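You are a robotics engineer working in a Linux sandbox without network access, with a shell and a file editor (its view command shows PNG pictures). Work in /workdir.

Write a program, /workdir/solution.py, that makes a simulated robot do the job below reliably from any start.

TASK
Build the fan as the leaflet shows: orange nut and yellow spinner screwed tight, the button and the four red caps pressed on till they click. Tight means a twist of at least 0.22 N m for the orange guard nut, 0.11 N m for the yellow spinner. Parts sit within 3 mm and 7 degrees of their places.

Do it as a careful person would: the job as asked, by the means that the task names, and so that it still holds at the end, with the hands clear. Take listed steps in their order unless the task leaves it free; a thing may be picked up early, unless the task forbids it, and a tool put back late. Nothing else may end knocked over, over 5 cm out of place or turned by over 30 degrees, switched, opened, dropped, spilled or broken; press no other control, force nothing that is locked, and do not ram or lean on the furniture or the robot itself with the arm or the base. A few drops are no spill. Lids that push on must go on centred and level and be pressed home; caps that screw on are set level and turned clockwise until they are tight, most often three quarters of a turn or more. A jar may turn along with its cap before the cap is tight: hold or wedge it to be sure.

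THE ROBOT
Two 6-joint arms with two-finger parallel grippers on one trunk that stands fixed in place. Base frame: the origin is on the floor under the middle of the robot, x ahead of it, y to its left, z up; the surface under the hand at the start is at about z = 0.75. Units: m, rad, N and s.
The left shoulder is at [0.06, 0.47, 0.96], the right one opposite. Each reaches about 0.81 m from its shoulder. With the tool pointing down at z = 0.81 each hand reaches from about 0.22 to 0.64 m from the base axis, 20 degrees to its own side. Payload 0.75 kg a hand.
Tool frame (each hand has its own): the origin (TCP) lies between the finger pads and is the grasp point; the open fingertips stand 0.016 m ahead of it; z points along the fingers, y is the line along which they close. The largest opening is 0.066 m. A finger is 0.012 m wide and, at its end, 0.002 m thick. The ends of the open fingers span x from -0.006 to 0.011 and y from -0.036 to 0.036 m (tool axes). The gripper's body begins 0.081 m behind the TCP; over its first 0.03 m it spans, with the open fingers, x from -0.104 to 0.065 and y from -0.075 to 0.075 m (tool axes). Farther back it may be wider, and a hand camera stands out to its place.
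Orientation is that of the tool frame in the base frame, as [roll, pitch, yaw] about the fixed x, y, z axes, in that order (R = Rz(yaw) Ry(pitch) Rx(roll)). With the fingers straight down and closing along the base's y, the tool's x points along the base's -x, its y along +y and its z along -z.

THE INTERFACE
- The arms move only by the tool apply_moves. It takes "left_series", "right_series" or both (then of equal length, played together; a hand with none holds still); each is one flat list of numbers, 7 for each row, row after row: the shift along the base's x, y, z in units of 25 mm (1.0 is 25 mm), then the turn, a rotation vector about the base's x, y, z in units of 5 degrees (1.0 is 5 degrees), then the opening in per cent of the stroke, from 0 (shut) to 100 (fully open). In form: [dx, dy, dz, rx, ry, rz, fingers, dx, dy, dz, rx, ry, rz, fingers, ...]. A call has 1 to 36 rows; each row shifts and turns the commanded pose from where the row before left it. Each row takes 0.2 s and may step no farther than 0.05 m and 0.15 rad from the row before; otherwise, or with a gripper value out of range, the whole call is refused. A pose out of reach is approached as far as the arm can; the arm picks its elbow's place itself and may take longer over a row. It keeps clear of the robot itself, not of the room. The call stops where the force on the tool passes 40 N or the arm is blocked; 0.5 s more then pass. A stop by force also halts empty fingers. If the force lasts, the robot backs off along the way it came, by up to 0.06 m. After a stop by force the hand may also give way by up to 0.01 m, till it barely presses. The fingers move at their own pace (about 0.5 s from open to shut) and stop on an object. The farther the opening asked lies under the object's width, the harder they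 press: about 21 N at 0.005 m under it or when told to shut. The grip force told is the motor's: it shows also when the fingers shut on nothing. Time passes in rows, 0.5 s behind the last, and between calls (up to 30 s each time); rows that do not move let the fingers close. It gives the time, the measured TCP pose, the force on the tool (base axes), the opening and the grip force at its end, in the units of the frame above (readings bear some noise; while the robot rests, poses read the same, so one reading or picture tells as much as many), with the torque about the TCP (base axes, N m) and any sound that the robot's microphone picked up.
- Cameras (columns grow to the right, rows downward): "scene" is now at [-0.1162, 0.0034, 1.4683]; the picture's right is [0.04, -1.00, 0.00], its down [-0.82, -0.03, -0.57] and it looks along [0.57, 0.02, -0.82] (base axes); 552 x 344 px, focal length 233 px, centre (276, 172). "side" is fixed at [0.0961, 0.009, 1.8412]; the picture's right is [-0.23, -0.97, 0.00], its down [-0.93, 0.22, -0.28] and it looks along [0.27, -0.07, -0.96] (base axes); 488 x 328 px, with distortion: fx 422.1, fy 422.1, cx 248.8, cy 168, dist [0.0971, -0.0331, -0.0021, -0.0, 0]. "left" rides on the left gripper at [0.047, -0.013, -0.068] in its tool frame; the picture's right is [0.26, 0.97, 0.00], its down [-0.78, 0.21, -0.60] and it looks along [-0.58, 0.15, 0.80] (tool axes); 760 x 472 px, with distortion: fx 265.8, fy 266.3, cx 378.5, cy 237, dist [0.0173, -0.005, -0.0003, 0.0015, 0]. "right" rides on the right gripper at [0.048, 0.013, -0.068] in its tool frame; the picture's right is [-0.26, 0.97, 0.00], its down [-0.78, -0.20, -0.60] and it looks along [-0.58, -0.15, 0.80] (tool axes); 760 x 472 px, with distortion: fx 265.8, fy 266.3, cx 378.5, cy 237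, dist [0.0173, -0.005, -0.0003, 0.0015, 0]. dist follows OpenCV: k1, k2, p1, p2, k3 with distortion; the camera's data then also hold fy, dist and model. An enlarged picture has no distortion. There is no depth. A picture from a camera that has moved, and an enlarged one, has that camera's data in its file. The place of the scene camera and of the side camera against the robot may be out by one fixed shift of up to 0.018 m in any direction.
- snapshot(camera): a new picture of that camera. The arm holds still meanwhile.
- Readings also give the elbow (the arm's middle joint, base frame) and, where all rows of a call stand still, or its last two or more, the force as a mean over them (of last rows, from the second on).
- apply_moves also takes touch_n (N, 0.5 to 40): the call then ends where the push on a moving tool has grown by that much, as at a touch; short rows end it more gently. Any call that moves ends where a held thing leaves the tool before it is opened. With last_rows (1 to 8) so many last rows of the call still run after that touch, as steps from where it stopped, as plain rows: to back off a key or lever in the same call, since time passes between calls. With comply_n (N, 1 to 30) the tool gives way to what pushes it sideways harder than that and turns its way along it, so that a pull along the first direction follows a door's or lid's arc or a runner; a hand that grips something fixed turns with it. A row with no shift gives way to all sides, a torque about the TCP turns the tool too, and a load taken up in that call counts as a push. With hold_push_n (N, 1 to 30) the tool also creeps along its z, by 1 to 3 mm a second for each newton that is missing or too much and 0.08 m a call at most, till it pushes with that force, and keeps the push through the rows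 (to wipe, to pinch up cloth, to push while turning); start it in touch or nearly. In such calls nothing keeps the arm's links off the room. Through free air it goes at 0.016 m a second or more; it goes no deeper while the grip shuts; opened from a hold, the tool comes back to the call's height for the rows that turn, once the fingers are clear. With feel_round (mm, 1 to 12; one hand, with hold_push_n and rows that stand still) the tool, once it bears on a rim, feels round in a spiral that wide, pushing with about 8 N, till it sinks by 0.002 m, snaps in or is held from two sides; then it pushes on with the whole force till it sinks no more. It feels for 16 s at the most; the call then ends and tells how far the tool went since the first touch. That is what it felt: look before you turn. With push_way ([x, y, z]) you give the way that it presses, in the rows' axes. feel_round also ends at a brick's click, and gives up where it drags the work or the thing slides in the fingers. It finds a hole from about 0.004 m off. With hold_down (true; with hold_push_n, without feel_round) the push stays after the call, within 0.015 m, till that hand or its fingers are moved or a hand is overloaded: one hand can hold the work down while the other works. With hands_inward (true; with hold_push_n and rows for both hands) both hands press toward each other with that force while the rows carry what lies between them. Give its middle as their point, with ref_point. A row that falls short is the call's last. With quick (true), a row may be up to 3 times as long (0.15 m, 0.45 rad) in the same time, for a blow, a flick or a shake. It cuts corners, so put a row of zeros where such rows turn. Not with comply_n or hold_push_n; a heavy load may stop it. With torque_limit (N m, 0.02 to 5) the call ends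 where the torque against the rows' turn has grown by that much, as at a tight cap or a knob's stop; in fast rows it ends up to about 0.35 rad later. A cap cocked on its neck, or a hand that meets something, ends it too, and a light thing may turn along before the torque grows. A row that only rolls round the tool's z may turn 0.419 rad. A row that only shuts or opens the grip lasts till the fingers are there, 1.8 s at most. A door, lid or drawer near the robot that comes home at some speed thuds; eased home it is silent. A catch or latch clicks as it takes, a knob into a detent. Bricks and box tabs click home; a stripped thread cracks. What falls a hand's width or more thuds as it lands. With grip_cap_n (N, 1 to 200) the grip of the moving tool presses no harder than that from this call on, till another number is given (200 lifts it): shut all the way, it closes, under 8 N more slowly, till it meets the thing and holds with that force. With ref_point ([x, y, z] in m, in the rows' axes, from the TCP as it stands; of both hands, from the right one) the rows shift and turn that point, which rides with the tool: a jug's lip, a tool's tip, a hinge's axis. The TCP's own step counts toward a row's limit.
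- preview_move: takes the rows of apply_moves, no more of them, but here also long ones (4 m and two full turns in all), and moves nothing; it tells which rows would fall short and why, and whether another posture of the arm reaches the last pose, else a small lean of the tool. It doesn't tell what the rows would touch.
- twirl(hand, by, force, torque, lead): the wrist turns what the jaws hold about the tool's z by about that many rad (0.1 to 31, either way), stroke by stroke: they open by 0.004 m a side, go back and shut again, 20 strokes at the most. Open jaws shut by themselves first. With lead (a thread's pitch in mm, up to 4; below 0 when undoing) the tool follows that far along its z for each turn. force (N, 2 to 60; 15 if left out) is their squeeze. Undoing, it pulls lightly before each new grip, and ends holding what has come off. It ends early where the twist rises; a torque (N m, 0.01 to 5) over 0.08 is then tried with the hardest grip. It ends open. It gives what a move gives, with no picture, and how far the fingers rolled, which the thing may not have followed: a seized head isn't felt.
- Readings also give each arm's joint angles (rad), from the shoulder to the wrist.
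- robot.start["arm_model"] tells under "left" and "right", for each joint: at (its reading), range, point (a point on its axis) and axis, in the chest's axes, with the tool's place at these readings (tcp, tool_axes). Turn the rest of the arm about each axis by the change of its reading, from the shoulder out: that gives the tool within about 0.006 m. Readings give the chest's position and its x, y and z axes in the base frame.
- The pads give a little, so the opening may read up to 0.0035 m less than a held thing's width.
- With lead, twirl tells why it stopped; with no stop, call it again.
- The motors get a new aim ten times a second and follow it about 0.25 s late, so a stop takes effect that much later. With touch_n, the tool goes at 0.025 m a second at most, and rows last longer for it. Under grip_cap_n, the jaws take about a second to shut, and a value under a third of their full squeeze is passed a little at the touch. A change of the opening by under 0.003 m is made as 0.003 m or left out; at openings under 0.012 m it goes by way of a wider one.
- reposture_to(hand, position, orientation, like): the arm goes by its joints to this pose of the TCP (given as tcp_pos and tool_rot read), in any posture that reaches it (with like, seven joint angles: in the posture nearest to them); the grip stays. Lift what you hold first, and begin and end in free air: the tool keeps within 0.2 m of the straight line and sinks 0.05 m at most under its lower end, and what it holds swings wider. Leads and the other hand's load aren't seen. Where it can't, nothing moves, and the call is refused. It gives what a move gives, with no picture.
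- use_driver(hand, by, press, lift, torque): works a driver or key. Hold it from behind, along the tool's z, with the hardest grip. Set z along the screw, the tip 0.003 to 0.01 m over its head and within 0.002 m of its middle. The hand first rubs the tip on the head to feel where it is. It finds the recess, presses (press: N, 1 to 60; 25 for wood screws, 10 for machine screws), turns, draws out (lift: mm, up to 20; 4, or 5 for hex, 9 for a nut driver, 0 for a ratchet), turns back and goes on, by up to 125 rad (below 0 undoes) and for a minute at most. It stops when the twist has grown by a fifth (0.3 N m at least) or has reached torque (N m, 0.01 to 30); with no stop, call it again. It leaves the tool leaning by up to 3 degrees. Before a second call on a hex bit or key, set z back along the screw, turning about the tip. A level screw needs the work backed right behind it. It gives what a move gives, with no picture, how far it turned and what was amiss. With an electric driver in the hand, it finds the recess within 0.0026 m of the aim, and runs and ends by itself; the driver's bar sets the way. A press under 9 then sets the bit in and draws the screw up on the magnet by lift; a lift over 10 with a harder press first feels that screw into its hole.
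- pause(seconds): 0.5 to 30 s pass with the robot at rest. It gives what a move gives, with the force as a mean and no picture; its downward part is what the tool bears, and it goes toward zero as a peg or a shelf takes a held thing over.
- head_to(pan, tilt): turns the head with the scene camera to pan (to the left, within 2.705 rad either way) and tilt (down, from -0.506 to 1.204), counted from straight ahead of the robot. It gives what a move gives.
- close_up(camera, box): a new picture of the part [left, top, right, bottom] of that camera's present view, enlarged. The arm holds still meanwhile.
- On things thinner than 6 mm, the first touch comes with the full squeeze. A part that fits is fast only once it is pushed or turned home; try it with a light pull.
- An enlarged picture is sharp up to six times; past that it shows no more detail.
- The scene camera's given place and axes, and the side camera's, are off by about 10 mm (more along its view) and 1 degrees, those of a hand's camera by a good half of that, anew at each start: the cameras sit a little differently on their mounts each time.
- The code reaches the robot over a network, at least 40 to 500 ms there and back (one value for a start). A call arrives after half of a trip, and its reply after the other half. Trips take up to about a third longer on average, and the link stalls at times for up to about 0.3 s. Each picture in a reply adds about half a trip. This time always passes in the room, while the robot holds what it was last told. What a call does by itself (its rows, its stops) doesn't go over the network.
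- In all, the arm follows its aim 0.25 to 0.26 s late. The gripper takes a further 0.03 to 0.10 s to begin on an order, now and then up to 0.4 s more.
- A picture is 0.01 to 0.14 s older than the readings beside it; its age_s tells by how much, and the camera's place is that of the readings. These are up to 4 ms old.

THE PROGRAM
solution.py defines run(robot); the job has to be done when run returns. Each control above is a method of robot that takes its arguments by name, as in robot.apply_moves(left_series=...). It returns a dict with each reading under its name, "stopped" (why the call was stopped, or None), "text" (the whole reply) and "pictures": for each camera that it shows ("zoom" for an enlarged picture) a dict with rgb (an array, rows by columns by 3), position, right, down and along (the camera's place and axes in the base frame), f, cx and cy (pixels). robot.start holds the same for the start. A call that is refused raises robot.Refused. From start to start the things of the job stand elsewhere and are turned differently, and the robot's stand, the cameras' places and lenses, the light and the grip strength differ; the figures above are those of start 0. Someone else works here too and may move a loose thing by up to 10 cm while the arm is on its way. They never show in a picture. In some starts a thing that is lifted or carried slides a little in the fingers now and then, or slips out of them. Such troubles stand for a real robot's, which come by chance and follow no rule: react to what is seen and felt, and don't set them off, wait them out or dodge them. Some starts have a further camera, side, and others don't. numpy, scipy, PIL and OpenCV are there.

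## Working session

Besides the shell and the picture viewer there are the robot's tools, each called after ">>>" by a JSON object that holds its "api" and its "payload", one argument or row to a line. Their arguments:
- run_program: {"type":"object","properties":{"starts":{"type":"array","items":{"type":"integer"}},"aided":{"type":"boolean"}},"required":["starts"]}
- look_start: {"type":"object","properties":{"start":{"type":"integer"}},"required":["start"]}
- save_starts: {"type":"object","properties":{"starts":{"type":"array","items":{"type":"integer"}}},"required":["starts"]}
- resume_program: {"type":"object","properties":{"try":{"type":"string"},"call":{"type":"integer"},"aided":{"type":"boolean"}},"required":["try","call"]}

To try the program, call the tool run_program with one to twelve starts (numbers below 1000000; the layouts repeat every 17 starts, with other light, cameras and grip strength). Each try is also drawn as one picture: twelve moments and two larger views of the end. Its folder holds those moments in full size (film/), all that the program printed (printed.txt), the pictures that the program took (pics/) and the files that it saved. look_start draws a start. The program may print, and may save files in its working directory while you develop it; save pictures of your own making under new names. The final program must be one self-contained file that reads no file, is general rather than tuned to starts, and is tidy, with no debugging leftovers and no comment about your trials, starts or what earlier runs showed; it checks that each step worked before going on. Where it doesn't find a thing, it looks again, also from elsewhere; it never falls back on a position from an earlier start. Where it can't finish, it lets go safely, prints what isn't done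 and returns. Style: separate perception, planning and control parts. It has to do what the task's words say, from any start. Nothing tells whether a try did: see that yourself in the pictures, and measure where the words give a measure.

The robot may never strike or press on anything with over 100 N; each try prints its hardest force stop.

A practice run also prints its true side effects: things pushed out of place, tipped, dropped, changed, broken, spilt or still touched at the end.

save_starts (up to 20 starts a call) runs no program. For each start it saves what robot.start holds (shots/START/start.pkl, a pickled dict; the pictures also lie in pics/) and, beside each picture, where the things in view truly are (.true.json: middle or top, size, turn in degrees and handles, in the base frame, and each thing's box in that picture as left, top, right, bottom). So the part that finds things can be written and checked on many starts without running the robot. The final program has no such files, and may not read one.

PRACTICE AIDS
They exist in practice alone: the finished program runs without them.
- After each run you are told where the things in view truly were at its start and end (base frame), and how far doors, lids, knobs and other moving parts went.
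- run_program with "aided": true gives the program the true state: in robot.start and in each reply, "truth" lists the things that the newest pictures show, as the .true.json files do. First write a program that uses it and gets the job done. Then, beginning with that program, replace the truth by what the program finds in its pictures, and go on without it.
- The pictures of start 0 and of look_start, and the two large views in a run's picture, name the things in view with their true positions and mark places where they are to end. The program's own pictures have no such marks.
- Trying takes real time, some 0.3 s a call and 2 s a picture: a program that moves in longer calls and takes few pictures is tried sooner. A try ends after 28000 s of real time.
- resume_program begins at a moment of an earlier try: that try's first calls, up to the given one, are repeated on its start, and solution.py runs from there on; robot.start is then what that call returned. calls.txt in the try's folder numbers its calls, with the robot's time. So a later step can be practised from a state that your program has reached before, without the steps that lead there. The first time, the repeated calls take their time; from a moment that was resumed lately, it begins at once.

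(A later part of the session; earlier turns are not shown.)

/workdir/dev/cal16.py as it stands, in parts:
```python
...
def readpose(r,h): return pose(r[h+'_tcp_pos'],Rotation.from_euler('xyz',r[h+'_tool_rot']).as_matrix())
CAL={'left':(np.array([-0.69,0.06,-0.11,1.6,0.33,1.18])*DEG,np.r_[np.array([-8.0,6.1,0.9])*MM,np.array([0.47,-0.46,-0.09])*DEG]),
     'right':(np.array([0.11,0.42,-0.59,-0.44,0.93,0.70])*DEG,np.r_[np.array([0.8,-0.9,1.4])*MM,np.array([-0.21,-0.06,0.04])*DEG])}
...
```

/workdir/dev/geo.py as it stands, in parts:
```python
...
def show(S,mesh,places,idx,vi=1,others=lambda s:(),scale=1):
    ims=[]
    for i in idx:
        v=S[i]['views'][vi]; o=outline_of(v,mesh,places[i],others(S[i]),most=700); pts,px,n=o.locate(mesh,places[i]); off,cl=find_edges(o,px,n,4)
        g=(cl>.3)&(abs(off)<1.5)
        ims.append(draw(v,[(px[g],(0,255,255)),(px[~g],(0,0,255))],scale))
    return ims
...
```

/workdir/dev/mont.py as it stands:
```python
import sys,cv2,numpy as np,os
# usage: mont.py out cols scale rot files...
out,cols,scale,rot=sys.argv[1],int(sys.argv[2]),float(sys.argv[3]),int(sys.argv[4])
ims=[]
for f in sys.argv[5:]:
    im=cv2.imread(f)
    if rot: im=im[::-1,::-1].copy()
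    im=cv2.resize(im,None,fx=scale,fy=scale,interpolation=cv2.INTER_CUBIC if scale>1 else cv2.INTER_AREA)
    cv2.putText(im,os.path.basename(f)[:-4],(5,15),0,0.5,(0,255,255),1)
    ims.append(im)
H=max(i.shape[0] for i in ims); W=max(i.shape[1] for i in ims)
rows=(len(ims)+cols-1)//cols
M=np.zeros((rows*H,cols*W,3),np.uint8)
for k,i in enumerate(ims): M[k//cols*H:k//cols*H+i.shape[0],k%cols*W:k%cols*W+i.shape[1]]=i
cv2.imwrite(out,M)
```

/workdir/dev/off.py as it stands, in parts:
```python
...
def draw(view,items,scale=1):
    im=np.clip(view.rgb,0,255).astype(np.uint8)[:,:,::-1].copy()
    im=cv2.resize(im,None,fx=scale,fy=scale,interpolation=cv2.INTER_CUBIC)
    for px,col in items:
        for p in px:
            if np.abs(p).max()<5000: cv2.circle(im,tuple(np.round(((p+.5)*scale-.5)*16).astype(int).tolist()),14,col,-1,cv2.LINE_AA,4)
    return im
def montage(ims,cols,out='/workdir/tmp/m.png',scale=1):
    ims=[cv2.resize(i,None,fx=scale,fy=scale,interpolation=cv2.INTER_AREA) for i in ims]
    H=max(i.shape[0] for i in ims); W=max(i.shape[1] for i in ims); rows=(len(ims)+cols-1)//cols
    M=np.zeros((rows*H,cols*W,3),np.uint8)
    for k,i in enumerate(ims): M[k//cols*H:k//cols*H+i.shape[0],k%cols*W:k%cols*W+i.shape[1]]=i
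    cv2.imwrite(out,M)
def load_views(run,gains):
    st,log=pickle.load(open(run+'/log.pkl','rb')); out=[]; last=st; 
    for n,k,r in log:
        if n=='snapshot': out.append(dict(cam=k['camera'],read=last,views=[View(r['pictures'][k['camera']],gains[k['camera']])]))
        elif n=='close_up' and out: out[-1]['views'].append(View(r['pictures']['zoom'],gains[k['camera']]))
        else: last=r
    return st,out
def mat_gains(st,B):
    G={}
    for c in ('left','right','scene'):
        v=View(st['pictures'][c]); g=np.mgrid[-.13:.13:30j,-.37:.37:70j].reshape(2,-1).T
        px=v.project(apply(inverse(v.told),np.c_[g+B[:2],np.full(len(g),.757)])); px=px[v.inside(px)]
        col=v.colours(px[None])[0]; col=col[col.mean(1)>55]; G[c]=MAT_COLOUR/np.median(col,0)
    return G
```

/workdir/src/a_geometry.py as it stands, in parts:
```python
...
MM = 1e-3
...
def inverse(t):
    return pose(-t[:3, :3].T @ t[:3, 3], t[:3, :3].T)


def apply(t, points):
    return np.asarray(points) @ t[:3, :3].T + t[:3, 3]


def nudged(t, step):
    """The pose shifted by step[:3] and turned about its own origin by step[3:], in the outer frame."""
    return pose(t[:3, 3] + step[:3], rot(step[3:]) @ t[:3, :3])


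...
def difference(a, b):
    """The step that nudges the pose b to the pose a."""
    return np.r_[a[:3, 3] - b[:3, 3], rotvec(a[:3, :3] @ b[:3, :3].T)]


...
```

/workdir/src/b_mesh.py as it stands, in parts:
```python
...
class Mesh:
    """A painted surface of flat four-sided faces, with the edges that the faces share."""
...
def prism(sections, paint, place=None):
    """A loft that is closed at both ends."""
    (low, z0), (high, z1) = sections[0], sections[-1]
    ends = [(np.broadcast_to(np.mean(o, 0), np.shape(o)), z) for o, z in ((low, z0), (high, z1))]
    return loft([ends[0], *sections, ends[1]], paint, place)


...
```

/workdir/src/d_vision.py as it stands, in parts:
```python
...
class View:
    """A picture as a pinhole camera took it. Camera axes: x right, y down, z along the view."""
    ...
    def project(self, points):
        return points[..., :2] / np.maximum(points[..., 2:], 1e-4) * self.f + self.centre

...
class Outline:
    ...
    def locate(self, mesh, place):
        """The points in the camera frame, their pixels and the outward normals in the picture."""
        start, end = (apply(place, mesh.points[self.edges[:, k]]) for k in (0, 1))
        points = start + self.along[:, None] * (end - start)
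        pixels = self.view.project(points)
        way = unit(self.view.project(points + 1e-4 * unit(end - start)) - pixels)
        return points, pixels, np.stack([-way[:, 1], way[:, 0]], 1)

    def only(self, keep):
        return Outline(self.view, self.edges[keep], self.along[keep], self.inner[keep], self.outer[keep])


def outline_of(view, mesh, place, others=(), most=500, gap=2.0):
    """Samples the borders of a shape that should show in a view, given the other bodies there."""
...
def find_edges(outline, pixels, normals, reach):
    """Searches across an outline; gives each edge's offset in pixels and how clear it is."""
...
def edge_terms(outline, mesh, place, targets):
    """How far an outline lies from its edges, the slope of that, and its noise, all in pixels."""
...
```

View /workdir/tmp/m1.png

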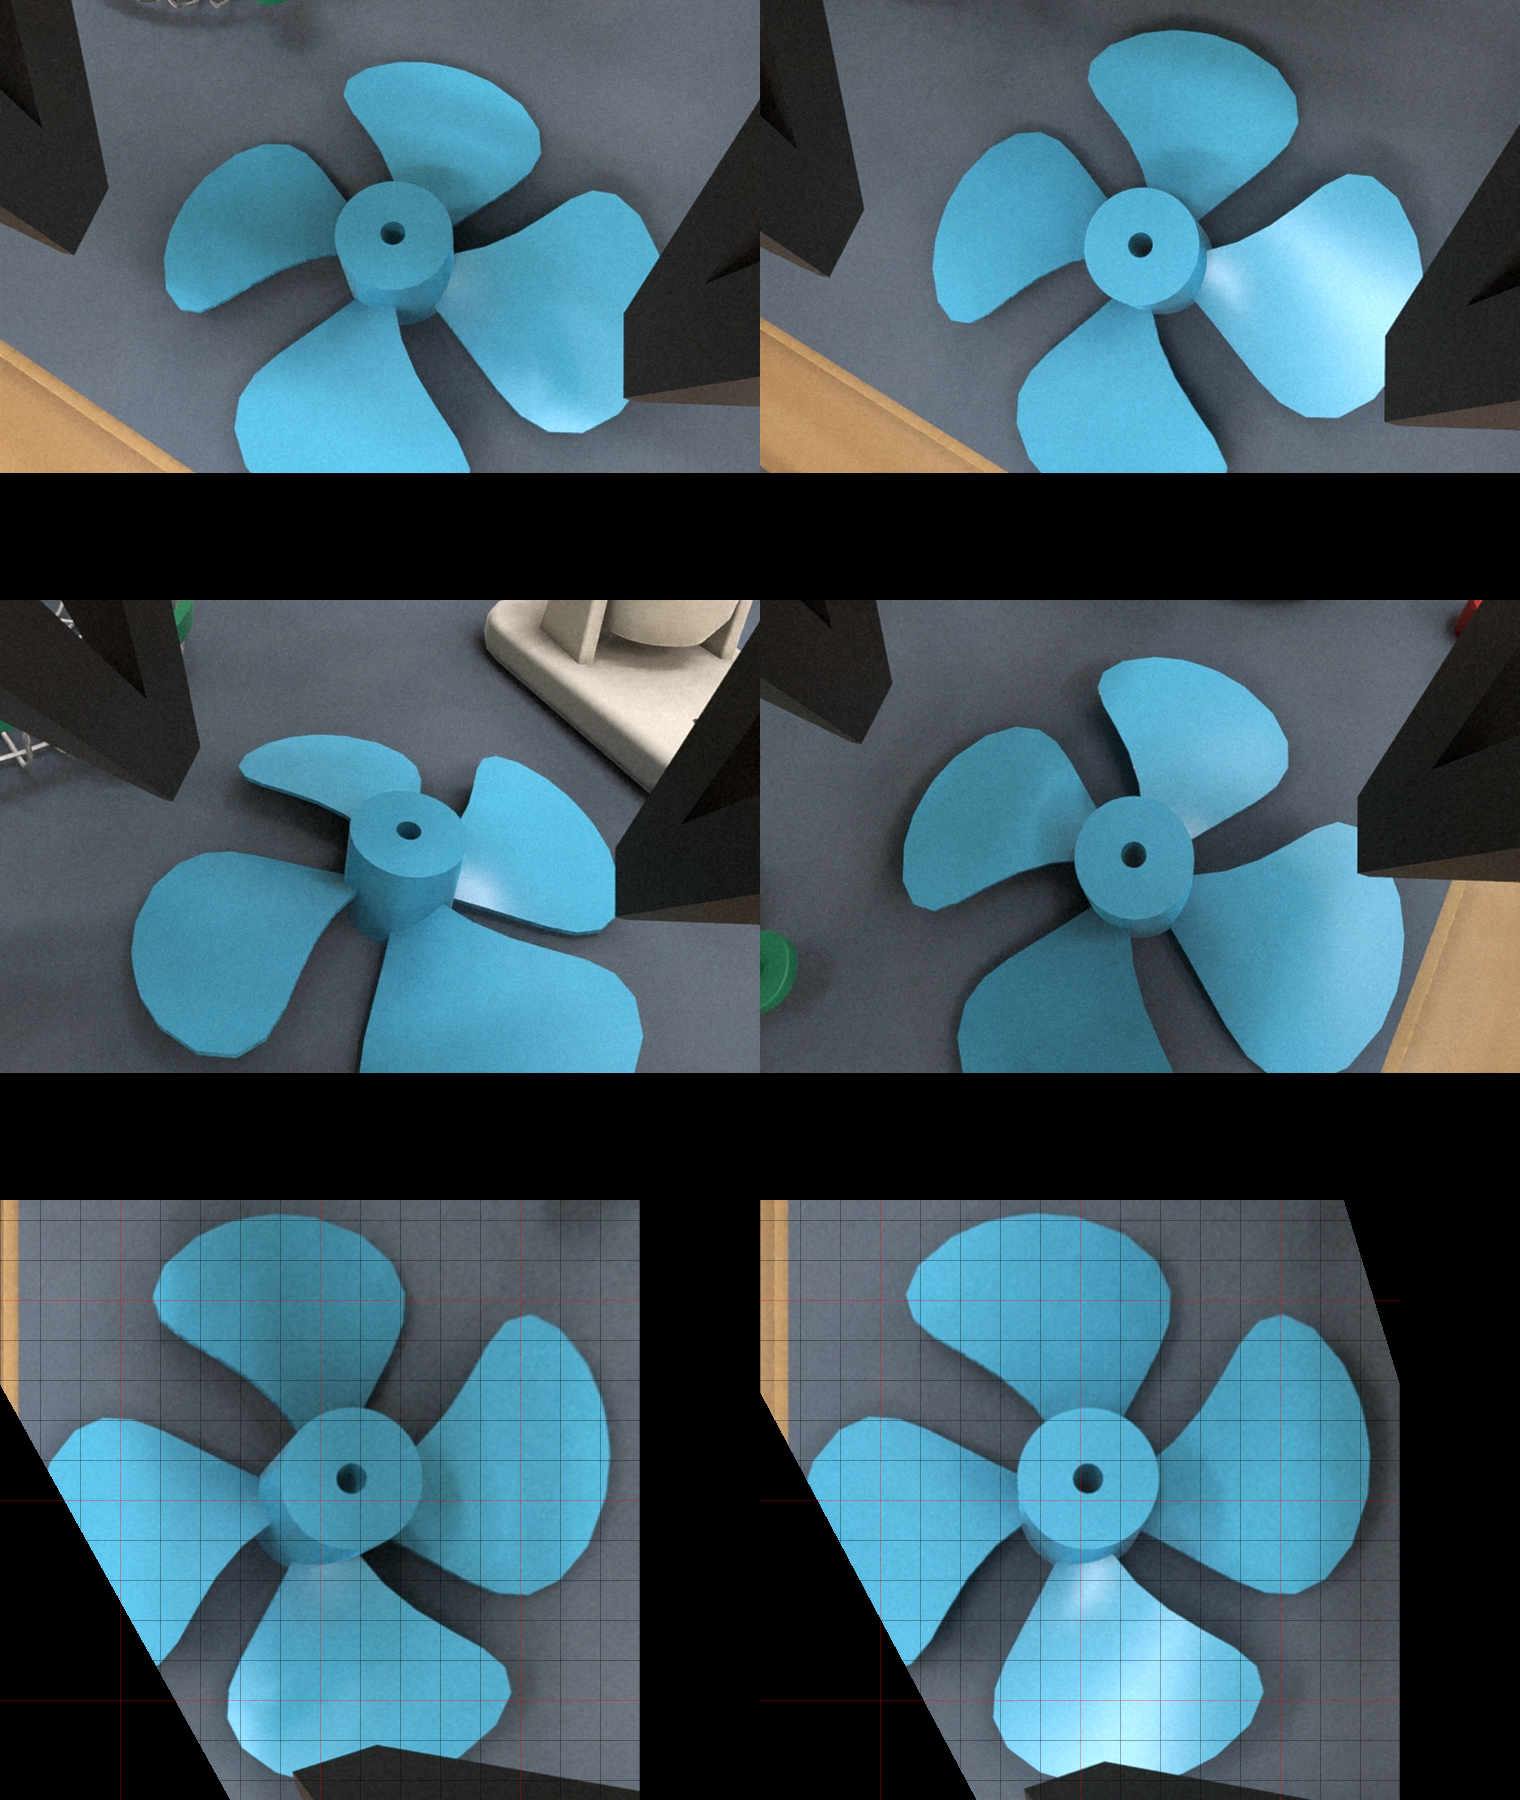

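View /workdir/tmp/m2.png

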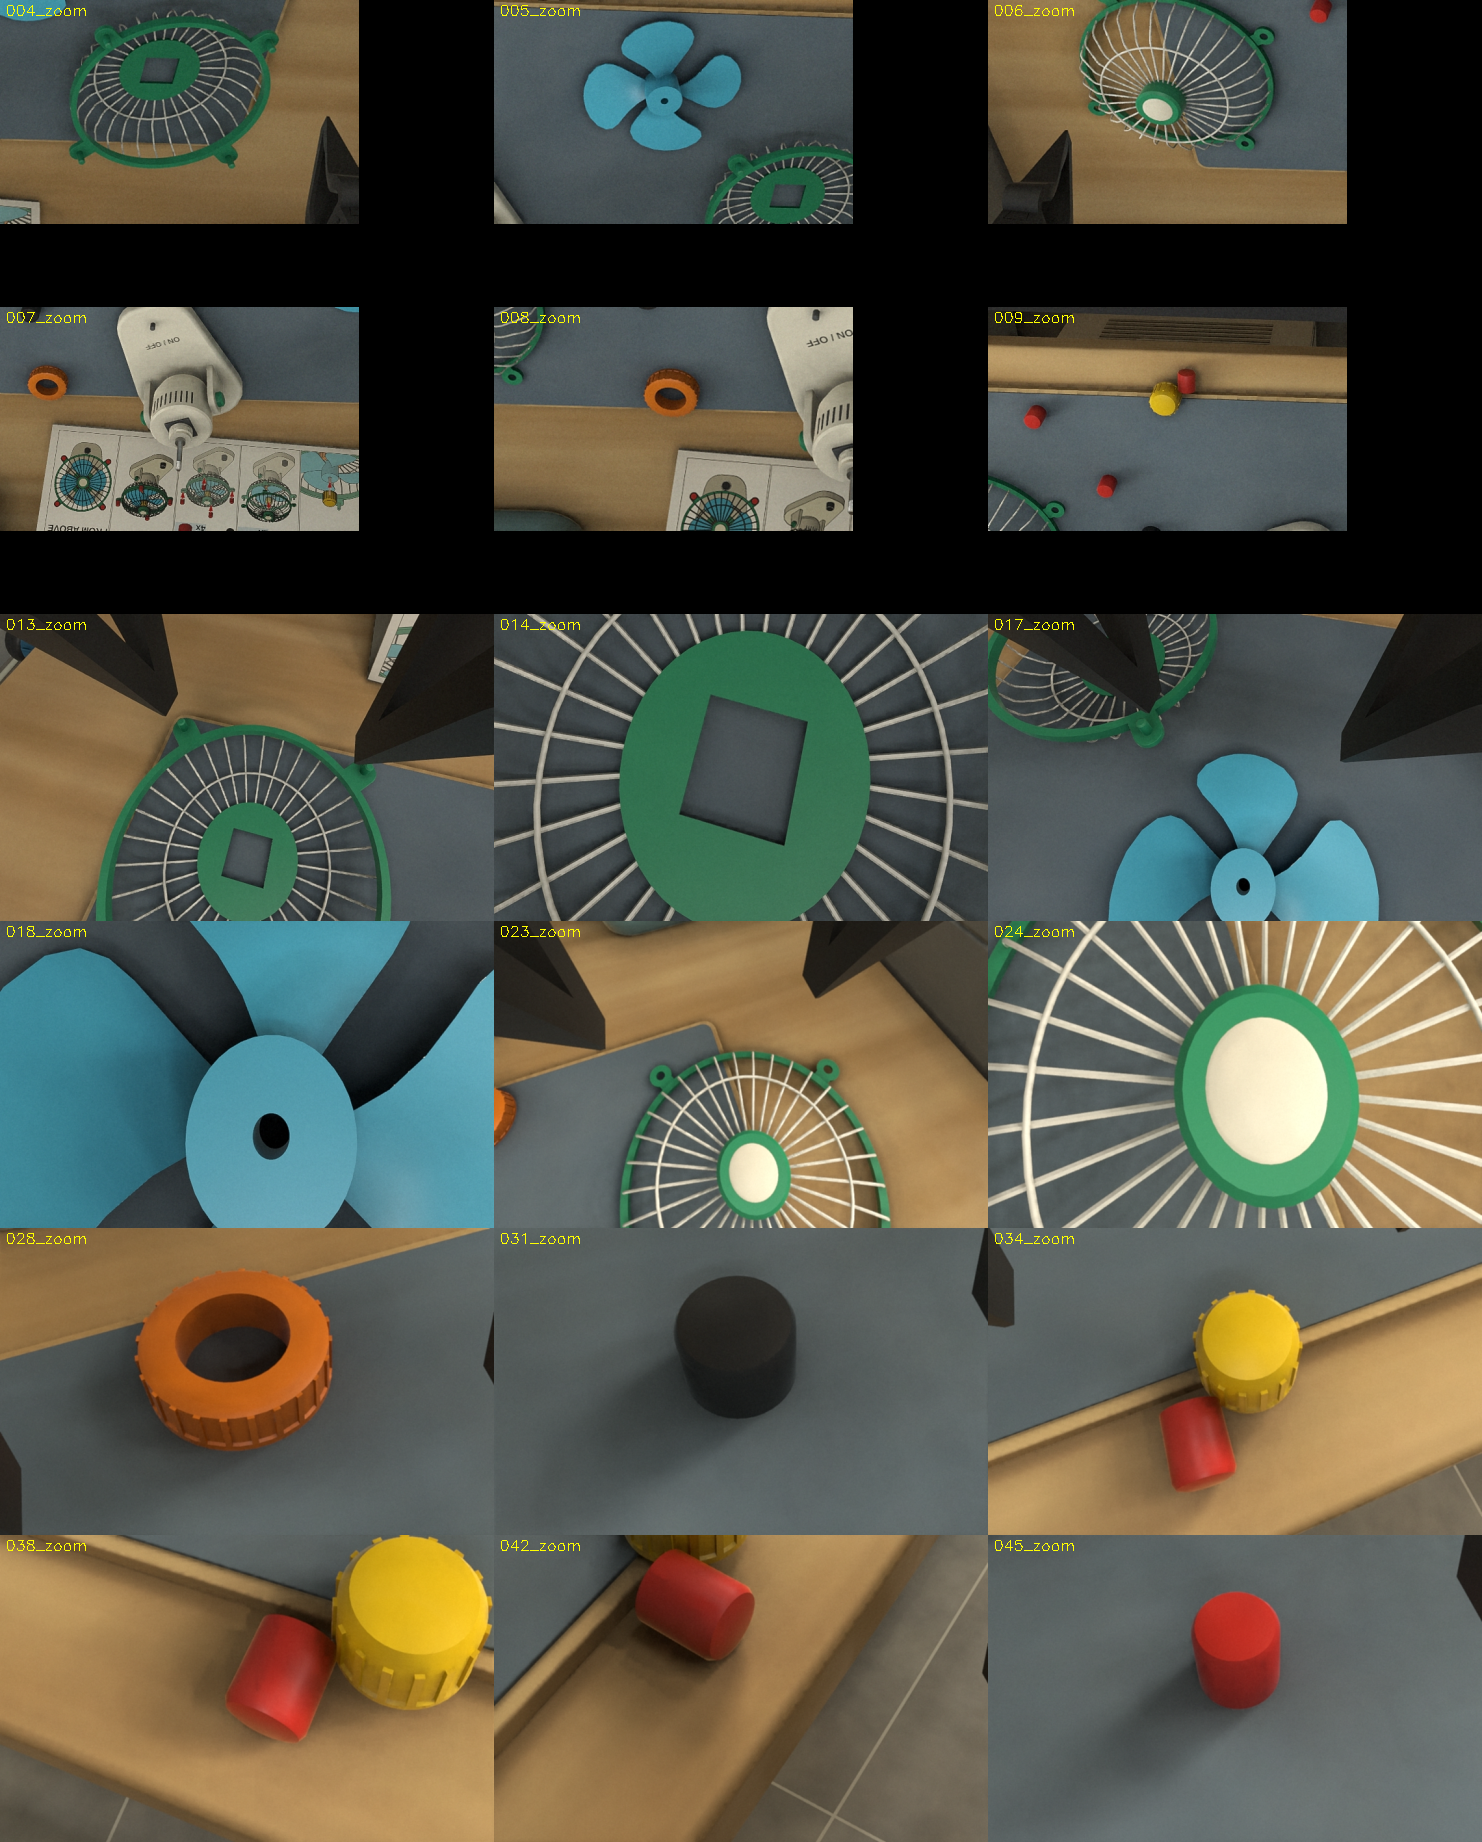

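```bash
cd /workdir && cat runs/013_start16/printed.txt | cut -c1-170; python - <<'E'
import pickle
st,log=pickle.load(open('/workdir/runs/013_start16/log.pkl','rb'))
print(log[3][2]['text']); print([k for k in log[3][2]]); print(st['arm_model']['right'])
E
```

```text
D1 2 [ -1.04   0.12 -25.03  -3.85  12.22   1.34] [-3.8 -1.7 -7.3] [-0.32  0.69  0.09] [0.6, 0.8, -1.1] [0.01, 0.06, -0.05]
D1 2 [  2.38   0.97 -24.38  -3.17  11.46   1.44] [-2.6 -3.  -6.7] [-0.32  0.63 -0.09] [-0.1, 0.0, -1.3] [-0.13, 0.02, 0.01]
D2 2 [ -1.08  -0.16 -18.78  -2.54   7.76  -2.16] [-3.1 -1.4 -5.6] [-0.32  0.57 -0.09] [-1.1, -0.7, -1.5] [0.12, -0.08, 0.0]
D2 2 [ -0.27  -3.2  -18.24  -3.1    8.1   -0.04] [-2.8 -1.5 -6.9] [-0.38  0.69 -0.02] [1.4, 0.6, -1.0] [-0.03, 0.12, 0.0]
D2 1.5 [ -0.24  -1.41 -17.41  -3.34   9.69   2.  ] [-2.4 -1.1 -5.8] [-0.21  0.52  0.09] [1.2, 1.3, -0.2] [-0.1, 0.01, -0.02]
D2 1.5 [ -0.82  -0.78 -15.73  -3.19   4.58  -0.6 ] [-3.  -1.3 -5. ] [-0.32  0.63 -0.02] [-2.1, -1.4, -0.9] [-0.02, 0.11, -0.05]
D3 1.5 [ -1.63  -4.62 -17.27  -1.77  10.04  -1.66] [-2.6 -0.8 -7.3] [-0.38  0.57 -0.02] [-2.8, -3.1, -1.8] [0.11, -0.09, -0.02]
D3 1.5 [ -0.78  -5.64 -17.6    0.9   15.79   2.66] [-1.2 -0.8 -7.9] [-0.32  0.29  0.21] [4.5, 4.3, 0.7] [0.0, 0.09, 0.06]
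S4 1 [ -0.22  -6.14 -16.48  -0.26  13.84   3.46] [-1.7 -1.3 -7.8] [-0.44  0.51  0.21] [2.4, 1.2, -0.5] [0.15, -0.04, 0.07]
S4 2 [ -0.37  -6.59 -16.75  -0.27  17.57   3.31] [-1.7 -1.2 -8.1] [-0.44  0.51  0.21] [3.2, 2.1, -1.0] [0.11, 0.0, 0.02]
S4 3 [ -0.48  -5.25 -18.63  -0.18  19.69   3.2 ] [-2.2 -1.6 -8. ] [-0.49  0.57  0.21] [2.4, 1.7, -0.8] [0.11, -0.05, 0.07]
S4 4 [ -0.29  -3.86 -20.23  -0.18  22.9    3.39] [-2.4 -1.9 -7.8] [-0.49  0.57  0.21] [2.2, 2.6, -1.0] [0.09, -0.04, 0.03]
S4 5 [  0.12  -4.54 -18.59  -3.8   13.39   2.57] [-4.3 -2.9 -7.6] [-0.78  1.2   0.1 ] [-0.7, 0.3, -1.0] [0.02, -0.09, -0.03]
S4 6 [  0.12  -4.46 -18.37  -3.8   16.1    2.57] [-4.3 -2.9 -7.5] [-0.78  1.2   0.1 ] [0.0, -0.2, -2.0] [-0.01, -0.15, -0.02]
S4 7 [  0.69  -4.97 -17.28  -4.94  14.19   3.38] [-4.8 -3.4 -7.4] [-0.89  1.43  0.1 ] [-2.5, -3.0, -2.0] [0.14, -0.05, -0.03]
S4 8 [  0.14  -3.82 -18.79  -3.62  19.05   2.58] [-4.8 -3.4 -7.3] [-0.89  1.32  0.1 ] [1.2, 0.5, -1.2] [0.06, 0.01, 0.01]
S4 9 [  0.09  -5.42 -16.58  -3.44  18.61   2.52] [-4.9 -3.5 -7.4] [-1.01  1.43  0.1 ] [3.4, 2.4, 0.6] [0.14, -0.02, -0.02]
S4 10 [  0.24  -5.18 -16.97  -3.44  21.76   2.68] [-4.9 -3.6 -7.4] [-1.01  1.43  0.1 ] [3.8, 2.0, 0.1] [0.14, -0.04, 0.02]
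S4 11 [  0.21  -5.17 -14.66  -3.89   6.84   2.97] [-7.2 -5.5 -6.6] [-1.58  2.12  0.12] [-7.5, -6.1, -3.1] [0.12, -0.04, 0.02]
S4 12 [  0.23  -4.59 -15.27  -3.89   9.87   2.99] [-7.3 -5.6 -6.5] [-1.58  2.12  0.12] [-4.1, -3.2, -1.2] [0.01, 0.12, -0.01]
S1 1 [  0.43  -0.75 -15.93  -2.15  14.87   4.45] [-1.  -0.6 -6.5] [-0.09  0.29  0.21] [2.8, 2.9, 1.8] [-0.02, 0.14, 0.02]
S1 2 [  0.49   2.26 -16.28  -2.47  18.16   4.57] [-0.6 -0.2 -6.6] [0.03 0.17 0.21] [3.6, 1.7, 2.2] [-0.05, 0.1, 0.03]
S1 3 [  0.43   5.1  -16.37  -2.15  15.46   4.45] [-1.  -0.6 -6.7] [-0.09  0.29  0.21] [-3.1, -2.0, 0.8] [0.06, -0.03, 0.0]
S1 4 [  0.41   7.46 -15.99  -2.15  15.73   4.43] [-0.9 -0.5 -6.9] [-0.09  0.29  0.21] [-1.3, -0.2, 2.4] [-0.04, 0.08, 0.0]
S1 5 [ -0.83   7.84 -15.1   -0.63  16.14   2.9 ] [-0.9 -0.1 -7.9] [-0.21  0.29  0.21] [-2.4, -3.1, 0.3] [0.12, -0.07, -0.02]
S1 6 [ -0.08  11.01 -17.77  -1.97  17.14   3.93] [-1.2 -0.5 -8.6] [-0.21  0.4   0.21] [-1.9, -1.9, 2.0] [-0.02, 0.09, -0.06]
S1 7 [ -0.06   8.5  -16.63  -5.1   13.52   2.59] [ -2.   -0.4 -10.9] [-0.38  0.86  0.09] [-4.4, -3.3, 0.2] [0.04, -0.09, -0.08]
S1 8 [  0.34   3.71 -15.86  -5.91  10.58   3.26] [ -2.4  -0.8 -14.4] [-0.72  1.32  0.1 ] [-7.4, -6.4, -1.2] [0.09, -0.04, -0.05]
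S1 9 [ -0.1    6.44 -15.72  -4.57  12.21   2.54] [ -2.1  -0.6 -14.5] [-0.72  1.2   0.1 ] [-3.4, -3.4, 1.2] [-0.02, 0.08, -0.04]
S1 10 [  0.54   5.91 -15.08  -6.49  11.43   3.62] [ -2.2  -0.6 -16. ] [-0.78  1.43  0.1 ] [-5.4, -4.6, -0.4] [0.1, -0.04, 0.0]
S1 11 [  0.35   6.72 -15.57  -5.65  12.05   3.3 ] [ -2.2  -0.7 -17.2] [-0.89  1.49  0.1 ] [-5.8, -4.4, -0.1] [0.03, 0.05, -0.06]
S1 12 [  0.03   8.43 -14.77  -4.31  14.03   2.7 ] [ -1.7  -0.4 -17.6] [-0.89  1.37  0.1 ] [-0.4, -0.7, 2.3] [0.0, 0.09, -0.03]
mid [-0.79 -8.44 -5.51 -2.9   9.8   3.26] [-0.2  1.1  4.3] [-0.03  0.29  0.21] [6.7, 6.3, 2.0] [-0.07, 0.13, 0.0]
end [-0.28 -2.29 -5.75 -2.74 10.42  1.82] [ 0.   0.9 -2.8] [0.21 0.   0.09] [4.2, 4.0, 2.3] [-0.04, 0.16, 0.0]
mid [ 0.33 -7.4  -8.55 -4.47 11.84  4.64] [-0.3  0.7  3.9] [0.03 0.34 0.21] [6.7, 6.8, 2.3] [-0.04, 0.09, -0.02]
end [-0.23 -1.11 -9.38 -2.74 12.87  1.88] [-0.3  0.6 -3.3] [0.21 0.   0.09] [4.0, 4.0, 2.3] [-0.02, 0.12, 0.02]
mid [-0.4  -6.52 -3.9  -2.55  9.97  3.59] [0.3 1.2 5.7] [0.09 0.11 0.21] [4.6, 5.0, 1.7] [-0.04, 0.09, -0.02]
end [-0.37 -0.29 -8.   -2.74 10.67  1.74] [-0.4  0.6 -2.5] [0.21 0.   0.09] [4.2, 4.4, 2.3] [-0.09, 0.08, -0.01]
mid [ 0.04 -6.54 -5.22 -3.89  9.81  4.24] [0.  1.  5.3] [0.09 0.23 0.21] [5.8, 4.8, 2.5] [-0.05, 0.08, -0.02]
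end [ 0.34 -0.34 -3.87 -3.59  8.65  2.59] [ 0.2  0.9 -1.3] [ 0.32 -0.06  0.09] [2.7, 3.5, 2.4] [-0.08, 0.07, -0.03]
time_s: 19.6
left_tcp_pos: [0.3, 0.3288, 1.0574]
left_tool_rot: [-3.136, -0.005, 3.14]
left_ft_force: [2.2, -1.7, 1.5]
left_torque: [0.05, 0.02, 0.05]
left_opening: 0.066
left_finger_force: 0.1
left_joint angles: [0.527, -0.265, 0.0, 1.862, 0.007, 1.546, 0.525]
left_elbow: [0.042, 0.4809, 1.2651]
right_tcp_pos: [0.4162, -0.1517, 0.9427]
right_tool_rot: [-3.136, -0.012, -3.14]
right_ft_force: [0.6, 0.8, -1.1]
right_torque: [0.01, 0.06, -0.05]
right_opening: 0.066
right_finger_force: 0.1
right_joint angles: [0.728, 0.459, 0.0, 1.312, 0.003, 1.382, 0.724]
right_elbow: [0.1991, -0.346, 1.2031]
right joints allow a turn about the tool's z of: [2.269, -3.665]
chest position: [-0.0001, 0.0001, 0.96]
chest axes: [[1.0, 0.0, 0.0], [0.0, 1.0, 0.0], [0.0, 0.0, 1.0]]
head pan, tilt: [-0.11, 0.744]
['stopped', 'text', 'time_s', 'left_tcp_pos', 'left_tool_rot', 'left_ft_force', 'left_torque', 'left_opening', 'left_finger_force', 'left_joint angles', 'left_elbow', 'right_tcp_pos', 'right_tool_rot', 'right_ft_force', 'right_torque', 'right_opening', 'right_finger_force', 'right_joint angles', 'right_elbow', "right joints allow a turn about the tool's z of", 'chest position', 'chest axes', 'head pan, tilt', 'truth', 'pictures']
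{'at': [0.8594, 0.00524, 0.0, 1.37043, 0.0, 1.78565, 0.85486], 'range': [[-3.05433, 3.05433], [-1.81514, 1.22173], [0.0, 0.0], [0.03491, 3.10669], [-3.05433, 3.05433], [-1.8326, 2.19911], [-3.05433, 3.05433]], 'point': [[0.06, -0.47, -0.048], [0.06, -0.47, 0.0], [0.06, -0.47, 0.0], [0.0999, -0.4237, 0.2997], [0.228, -0.2751, 0.3384], [0.2921, -0.2008, 0.3578], [0.2907, -0.2023, 0.2531]], 'axis': [[0.0, 0.0, 1.0], [-0.7574, 0.6529, 0.0], [0.0, 0.0, 0.0], [-0.7574, 0.6529, 0.0], [0.6405, 0.7431, 0.1938], [-0.7574, 0.6529, 0.0], [-0.0129, -0.015, -0.9998]], 'slides': [False, False, False, False, False, False, False], 'tcp': [0.2896, -0.2038, 0.1581], 'tool_axes': [[-0.9999, -0.0035, 0.0121], [-0.0037, 0.9999, -0.015], [-0.0121, -0.015, -0.9998]]}
```

```bash
cd /workdir && python dev/mont.py tmp/m2.png 2 1 0 $(ls runs/013_start16/pics/*zoom.png | head -4) $(ls runs/013_start16/pics/*right.png | sed -n '2p;5p')
```

```text
(no output)
```

View /workdir/tmp/m2.png

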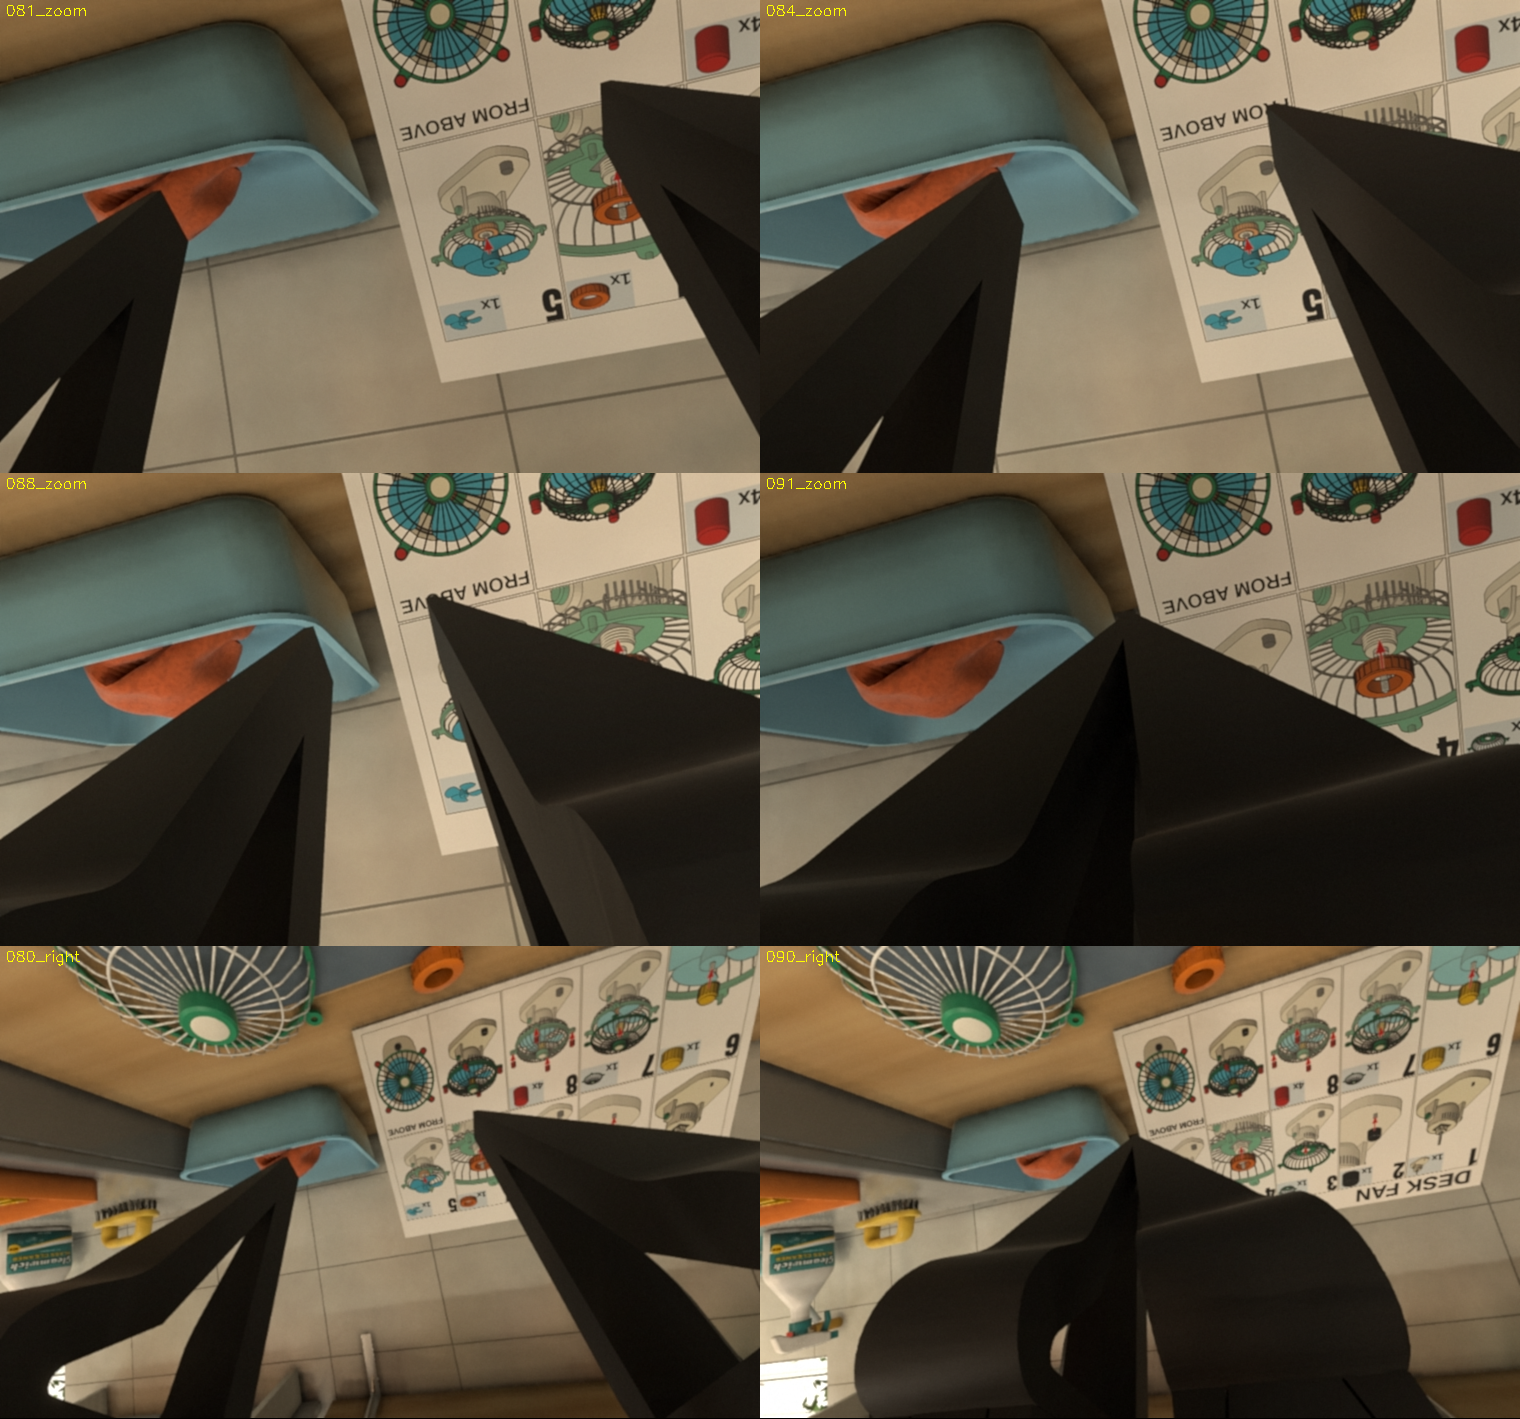

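```bash
cd /workdir && cat > dev/geo4.py <<'E'
exec(open('/workdir/dev/cal16.py').read())
st0=pickle.load(open('runs/008_start16/log.pkl','rb'))[0]
st,S=load_views('runs/013_start16',mat_gains(st0,[.445,.01]))
def finger(P,gap):
    L=[]
    for s in (0,1):
        secs=[]
        for z,k in ((-24,'b'),(P['tz'],'t')):
            o=np.array([[P[k+'x1'],P[k+'yi']],[P[k+'xo1'],P[k+'yo']],[P[k+'x0'],P[k+'yo']],[P[k+'x0'],P[k+'yi']]])+[0,gap/2]
            secs.append((o if s==0 else (o*[1,-1])[::-1],z))
        L.append(prism(secs,FINGER))
    return Mesh(*L)
P=dict(tz=16,tx0=-3.5,tx1=8.5,txo1=8.5,tyi=0,tyo=2,bx0=-12,bx1=16,bxo1=14,byi=1.5,byo=18)
M={}
for h in ('left','right'):
    M[h]=nudged(inverse(readpose(st,h))@View(st['pictures'][h]).told,CAL[h][1])
for s in S: s['gap']=s['read'][s['cam']+'_opening']*1000; print(s['cam'],s['gap'])
def overlay(idx,vi):
    ims=[]
    for i in idx:
        s=S[i]; m=finger(P,s['gap']); v=s['views'][vi]; pl=inverse(M[s['cam']]); e=apply(pl,m.points)[m.edges[:,:2]]
        px=v.project(np.linspace(e[:,0],e[:,1],40)).reshape(-1,2)
        v2=View.__new__(View); v2.rgb=255*(v.rgb/255).clip(0,1)**.5
        ims.append(draw(v2,[(px,(0,255,255))]))
    return ims
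if __name__=='__main__':
    montage(overlay([0,2,4,6],1)+overlay([0,2],0),2)
E
python dev/geo4.py
```

```text
right 66.0
right 40.0
right 17.0
right 0.0
left 66.0
left 40.0
left 16.0
left 0.0
```

View /workdir/tmp/m.png

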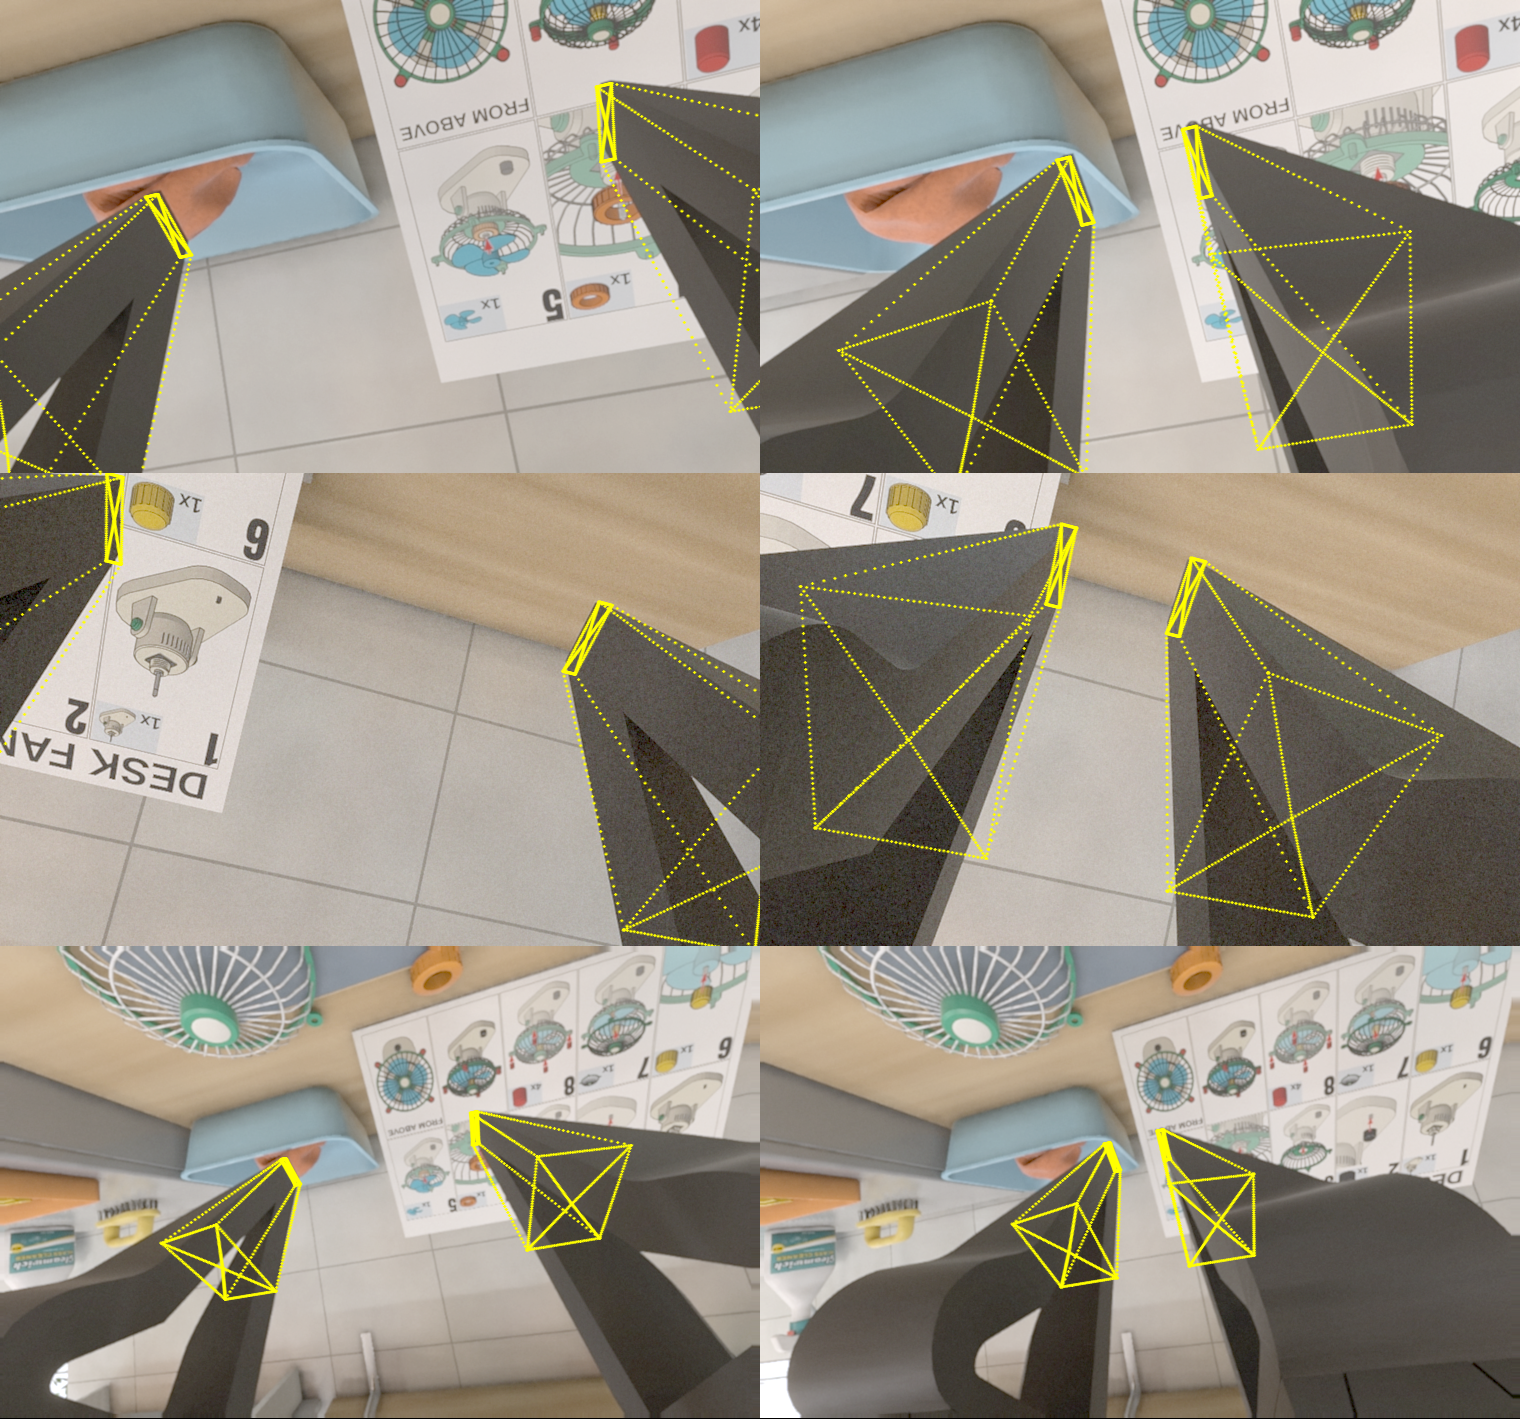

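```bash
cd /workdir && cat > dev/geo5.py <<'E'
exec(open('/workdir/dev/cal16.py').read())
st0=pickle.load(open('runs/008_start16/log.pkl','rb'))[0]
st,S=load_views('runs/013_start16',mat_gains(st0,[.445,.01]))
def finger(P,gap):
    L=[]
    for s,n in ((0,'P'),(1,'N')):
        secs=[]
        for z,k in ((-24,n+'b'),(P[n+'tz'],n+'t')):
            o=np.array([[P[k+'x1'],P[k+'yi']],[P[k+'x1'],P[k+'yo']],[P[k+'x0'],P[k+'yo']],[P[k+'x0'],P[k+'yi']]])+[0,gap/2]
            secs.append((o if s==0 else (o*[1,-1])[::-1],z))
        L.append(prism(secs,[HIDDEN,FINGER,FINGER]))
    return Mesh(*L)
P={}
for n in 'PN': P.update({n+k:v for k,v in dict(tz=16,tx0=-3,tx1=8.8,tyi=0,tyo=2,bx0=-11,bx1=17,byi=2,byo=20).items()})
M={}
for h in ('left','right'):
    M[h]=nudged(inverse(readpose(st,h))@View(st['pictures'][h]).told,CAL[h][1])
M0=dict(M)
for i,s in enumerate(S): P[f'g{i}']=s['read'][s['cam']+'_opening']*1000
P0=dict(P); keys=list(P)
for it,reach in enumerate((3,3,2,1,1,.6,.6)):
    obs=[]
    for i,s in enumerate(S):
        if i%4==3: continue
        mesh=finger(P,P[f'g{i}']); pl=inverse(M[s['cam']])
        for v in s['views']:
            o=outline_of(v,mesh,pl,most=600); pts,px,n=o.locate(mesh,pl); k=apply(M[s['cam']],pts)[:,2]>-.016; o=o.only(k); px=px[k]; n=n[k]
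            off,cl=find_edges(o,px,n,int(max(2,reach*MM*v.f/.09))); obs.append((i,o,px+off[:,None]*n,cl))
    def res(x):
        Q=dict(zip(keys,x)); r=[]; Mx={'left':nudged(M0['left'],x[-12:-6]*1e-3),'right':nudged(M0['right'],x[-6:]*1e-3)}
        ms={i:finger(Q,Q[f'g{i}']) for i in range(8)}
        for i,o,t,cl in obs:
            m,J,no=edge_terms(o,ms[i],inverse(Mx[S[i]['cam']]),t); r.append(np.sign(m)*np.sqrt(np.log1p((m/no/reach/2)**2))*2*reach*cl*.5)
        r.append([(Q[k]-P0[k])/(0.05 if k in('g0','g4') else .3 if k[0]=='g' else 3) for k in keys]); r.append(x[-12:]/np.tile([.3,.3,.6,2,2,8],2))
        return np.concatenate(r)
    x=np.r_[[P[k] for k in keys],difference(M['left'],M0['left'])*1e3,difference(M['right'],M0['right'])*1e3]
    sol=least_squares(res,x,max_nfev=6,diff_step=None); x=sol.x
    P=dict(zip(keys,x)); M={'left':nudged(M0['left'],x[-12:-6]*1e-3),'right':nudged(M0['right'],x[-6:]*1e-3)}
print({k:round(float(v),2) for k,v in P.items()}); print(x[-12:], np.median(np.abs(sol.fun)))
ims=[]
for i,vi in ((0,1),(2,1),(4,1),(6,1),(0,0),(5,0)):
    ims+=show([S[i]],finger(P,P[f'g{i}']),[inverse(M[S[i]['cam']])],[0],vi)
montage(ims,2)
pickle.dump((P,M),open('tmp/geo5.pkl','wb'))
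E
time python dev/geo5.py
```

```text
{'Ptz': 16.04, 'Ptx0': -1.55, 'Ptx1': 8.38, 'Ptyi': -0.1, 'Ptyo': 1.93, 'Pbx0': -16.0, 'Pbx1': 16.23, 'Pbyi': 3.89, 'Pbyo': 20.06, 'Ntz': 15.99, 'Ntx0': -1.28, 'Ntx1': 8.76, 'Ntyi': -0.09, 'Ntyo': 1.23, 'Nbx0': -15.6, 'Nbx1': 16.84, 'Nbyi': 3.99, 'Nbyo': 18.89, 'g0': 66.01, 'g1': 40.04, 'g2': 17.01, 'g3': -0.0, 'g4': 65.99, 'g5': 40.0, 'g6': 16.01, 'g7': 0.0}
[ 0.375  0.307 -0.066 -2.091  0.339  5.077 -0.297 -0.324 -0.001  2.688 -0.238  0.137] 0.11300792300976896
real	0m6.668s
user	0m10.389s
sys	0m0.104s
```

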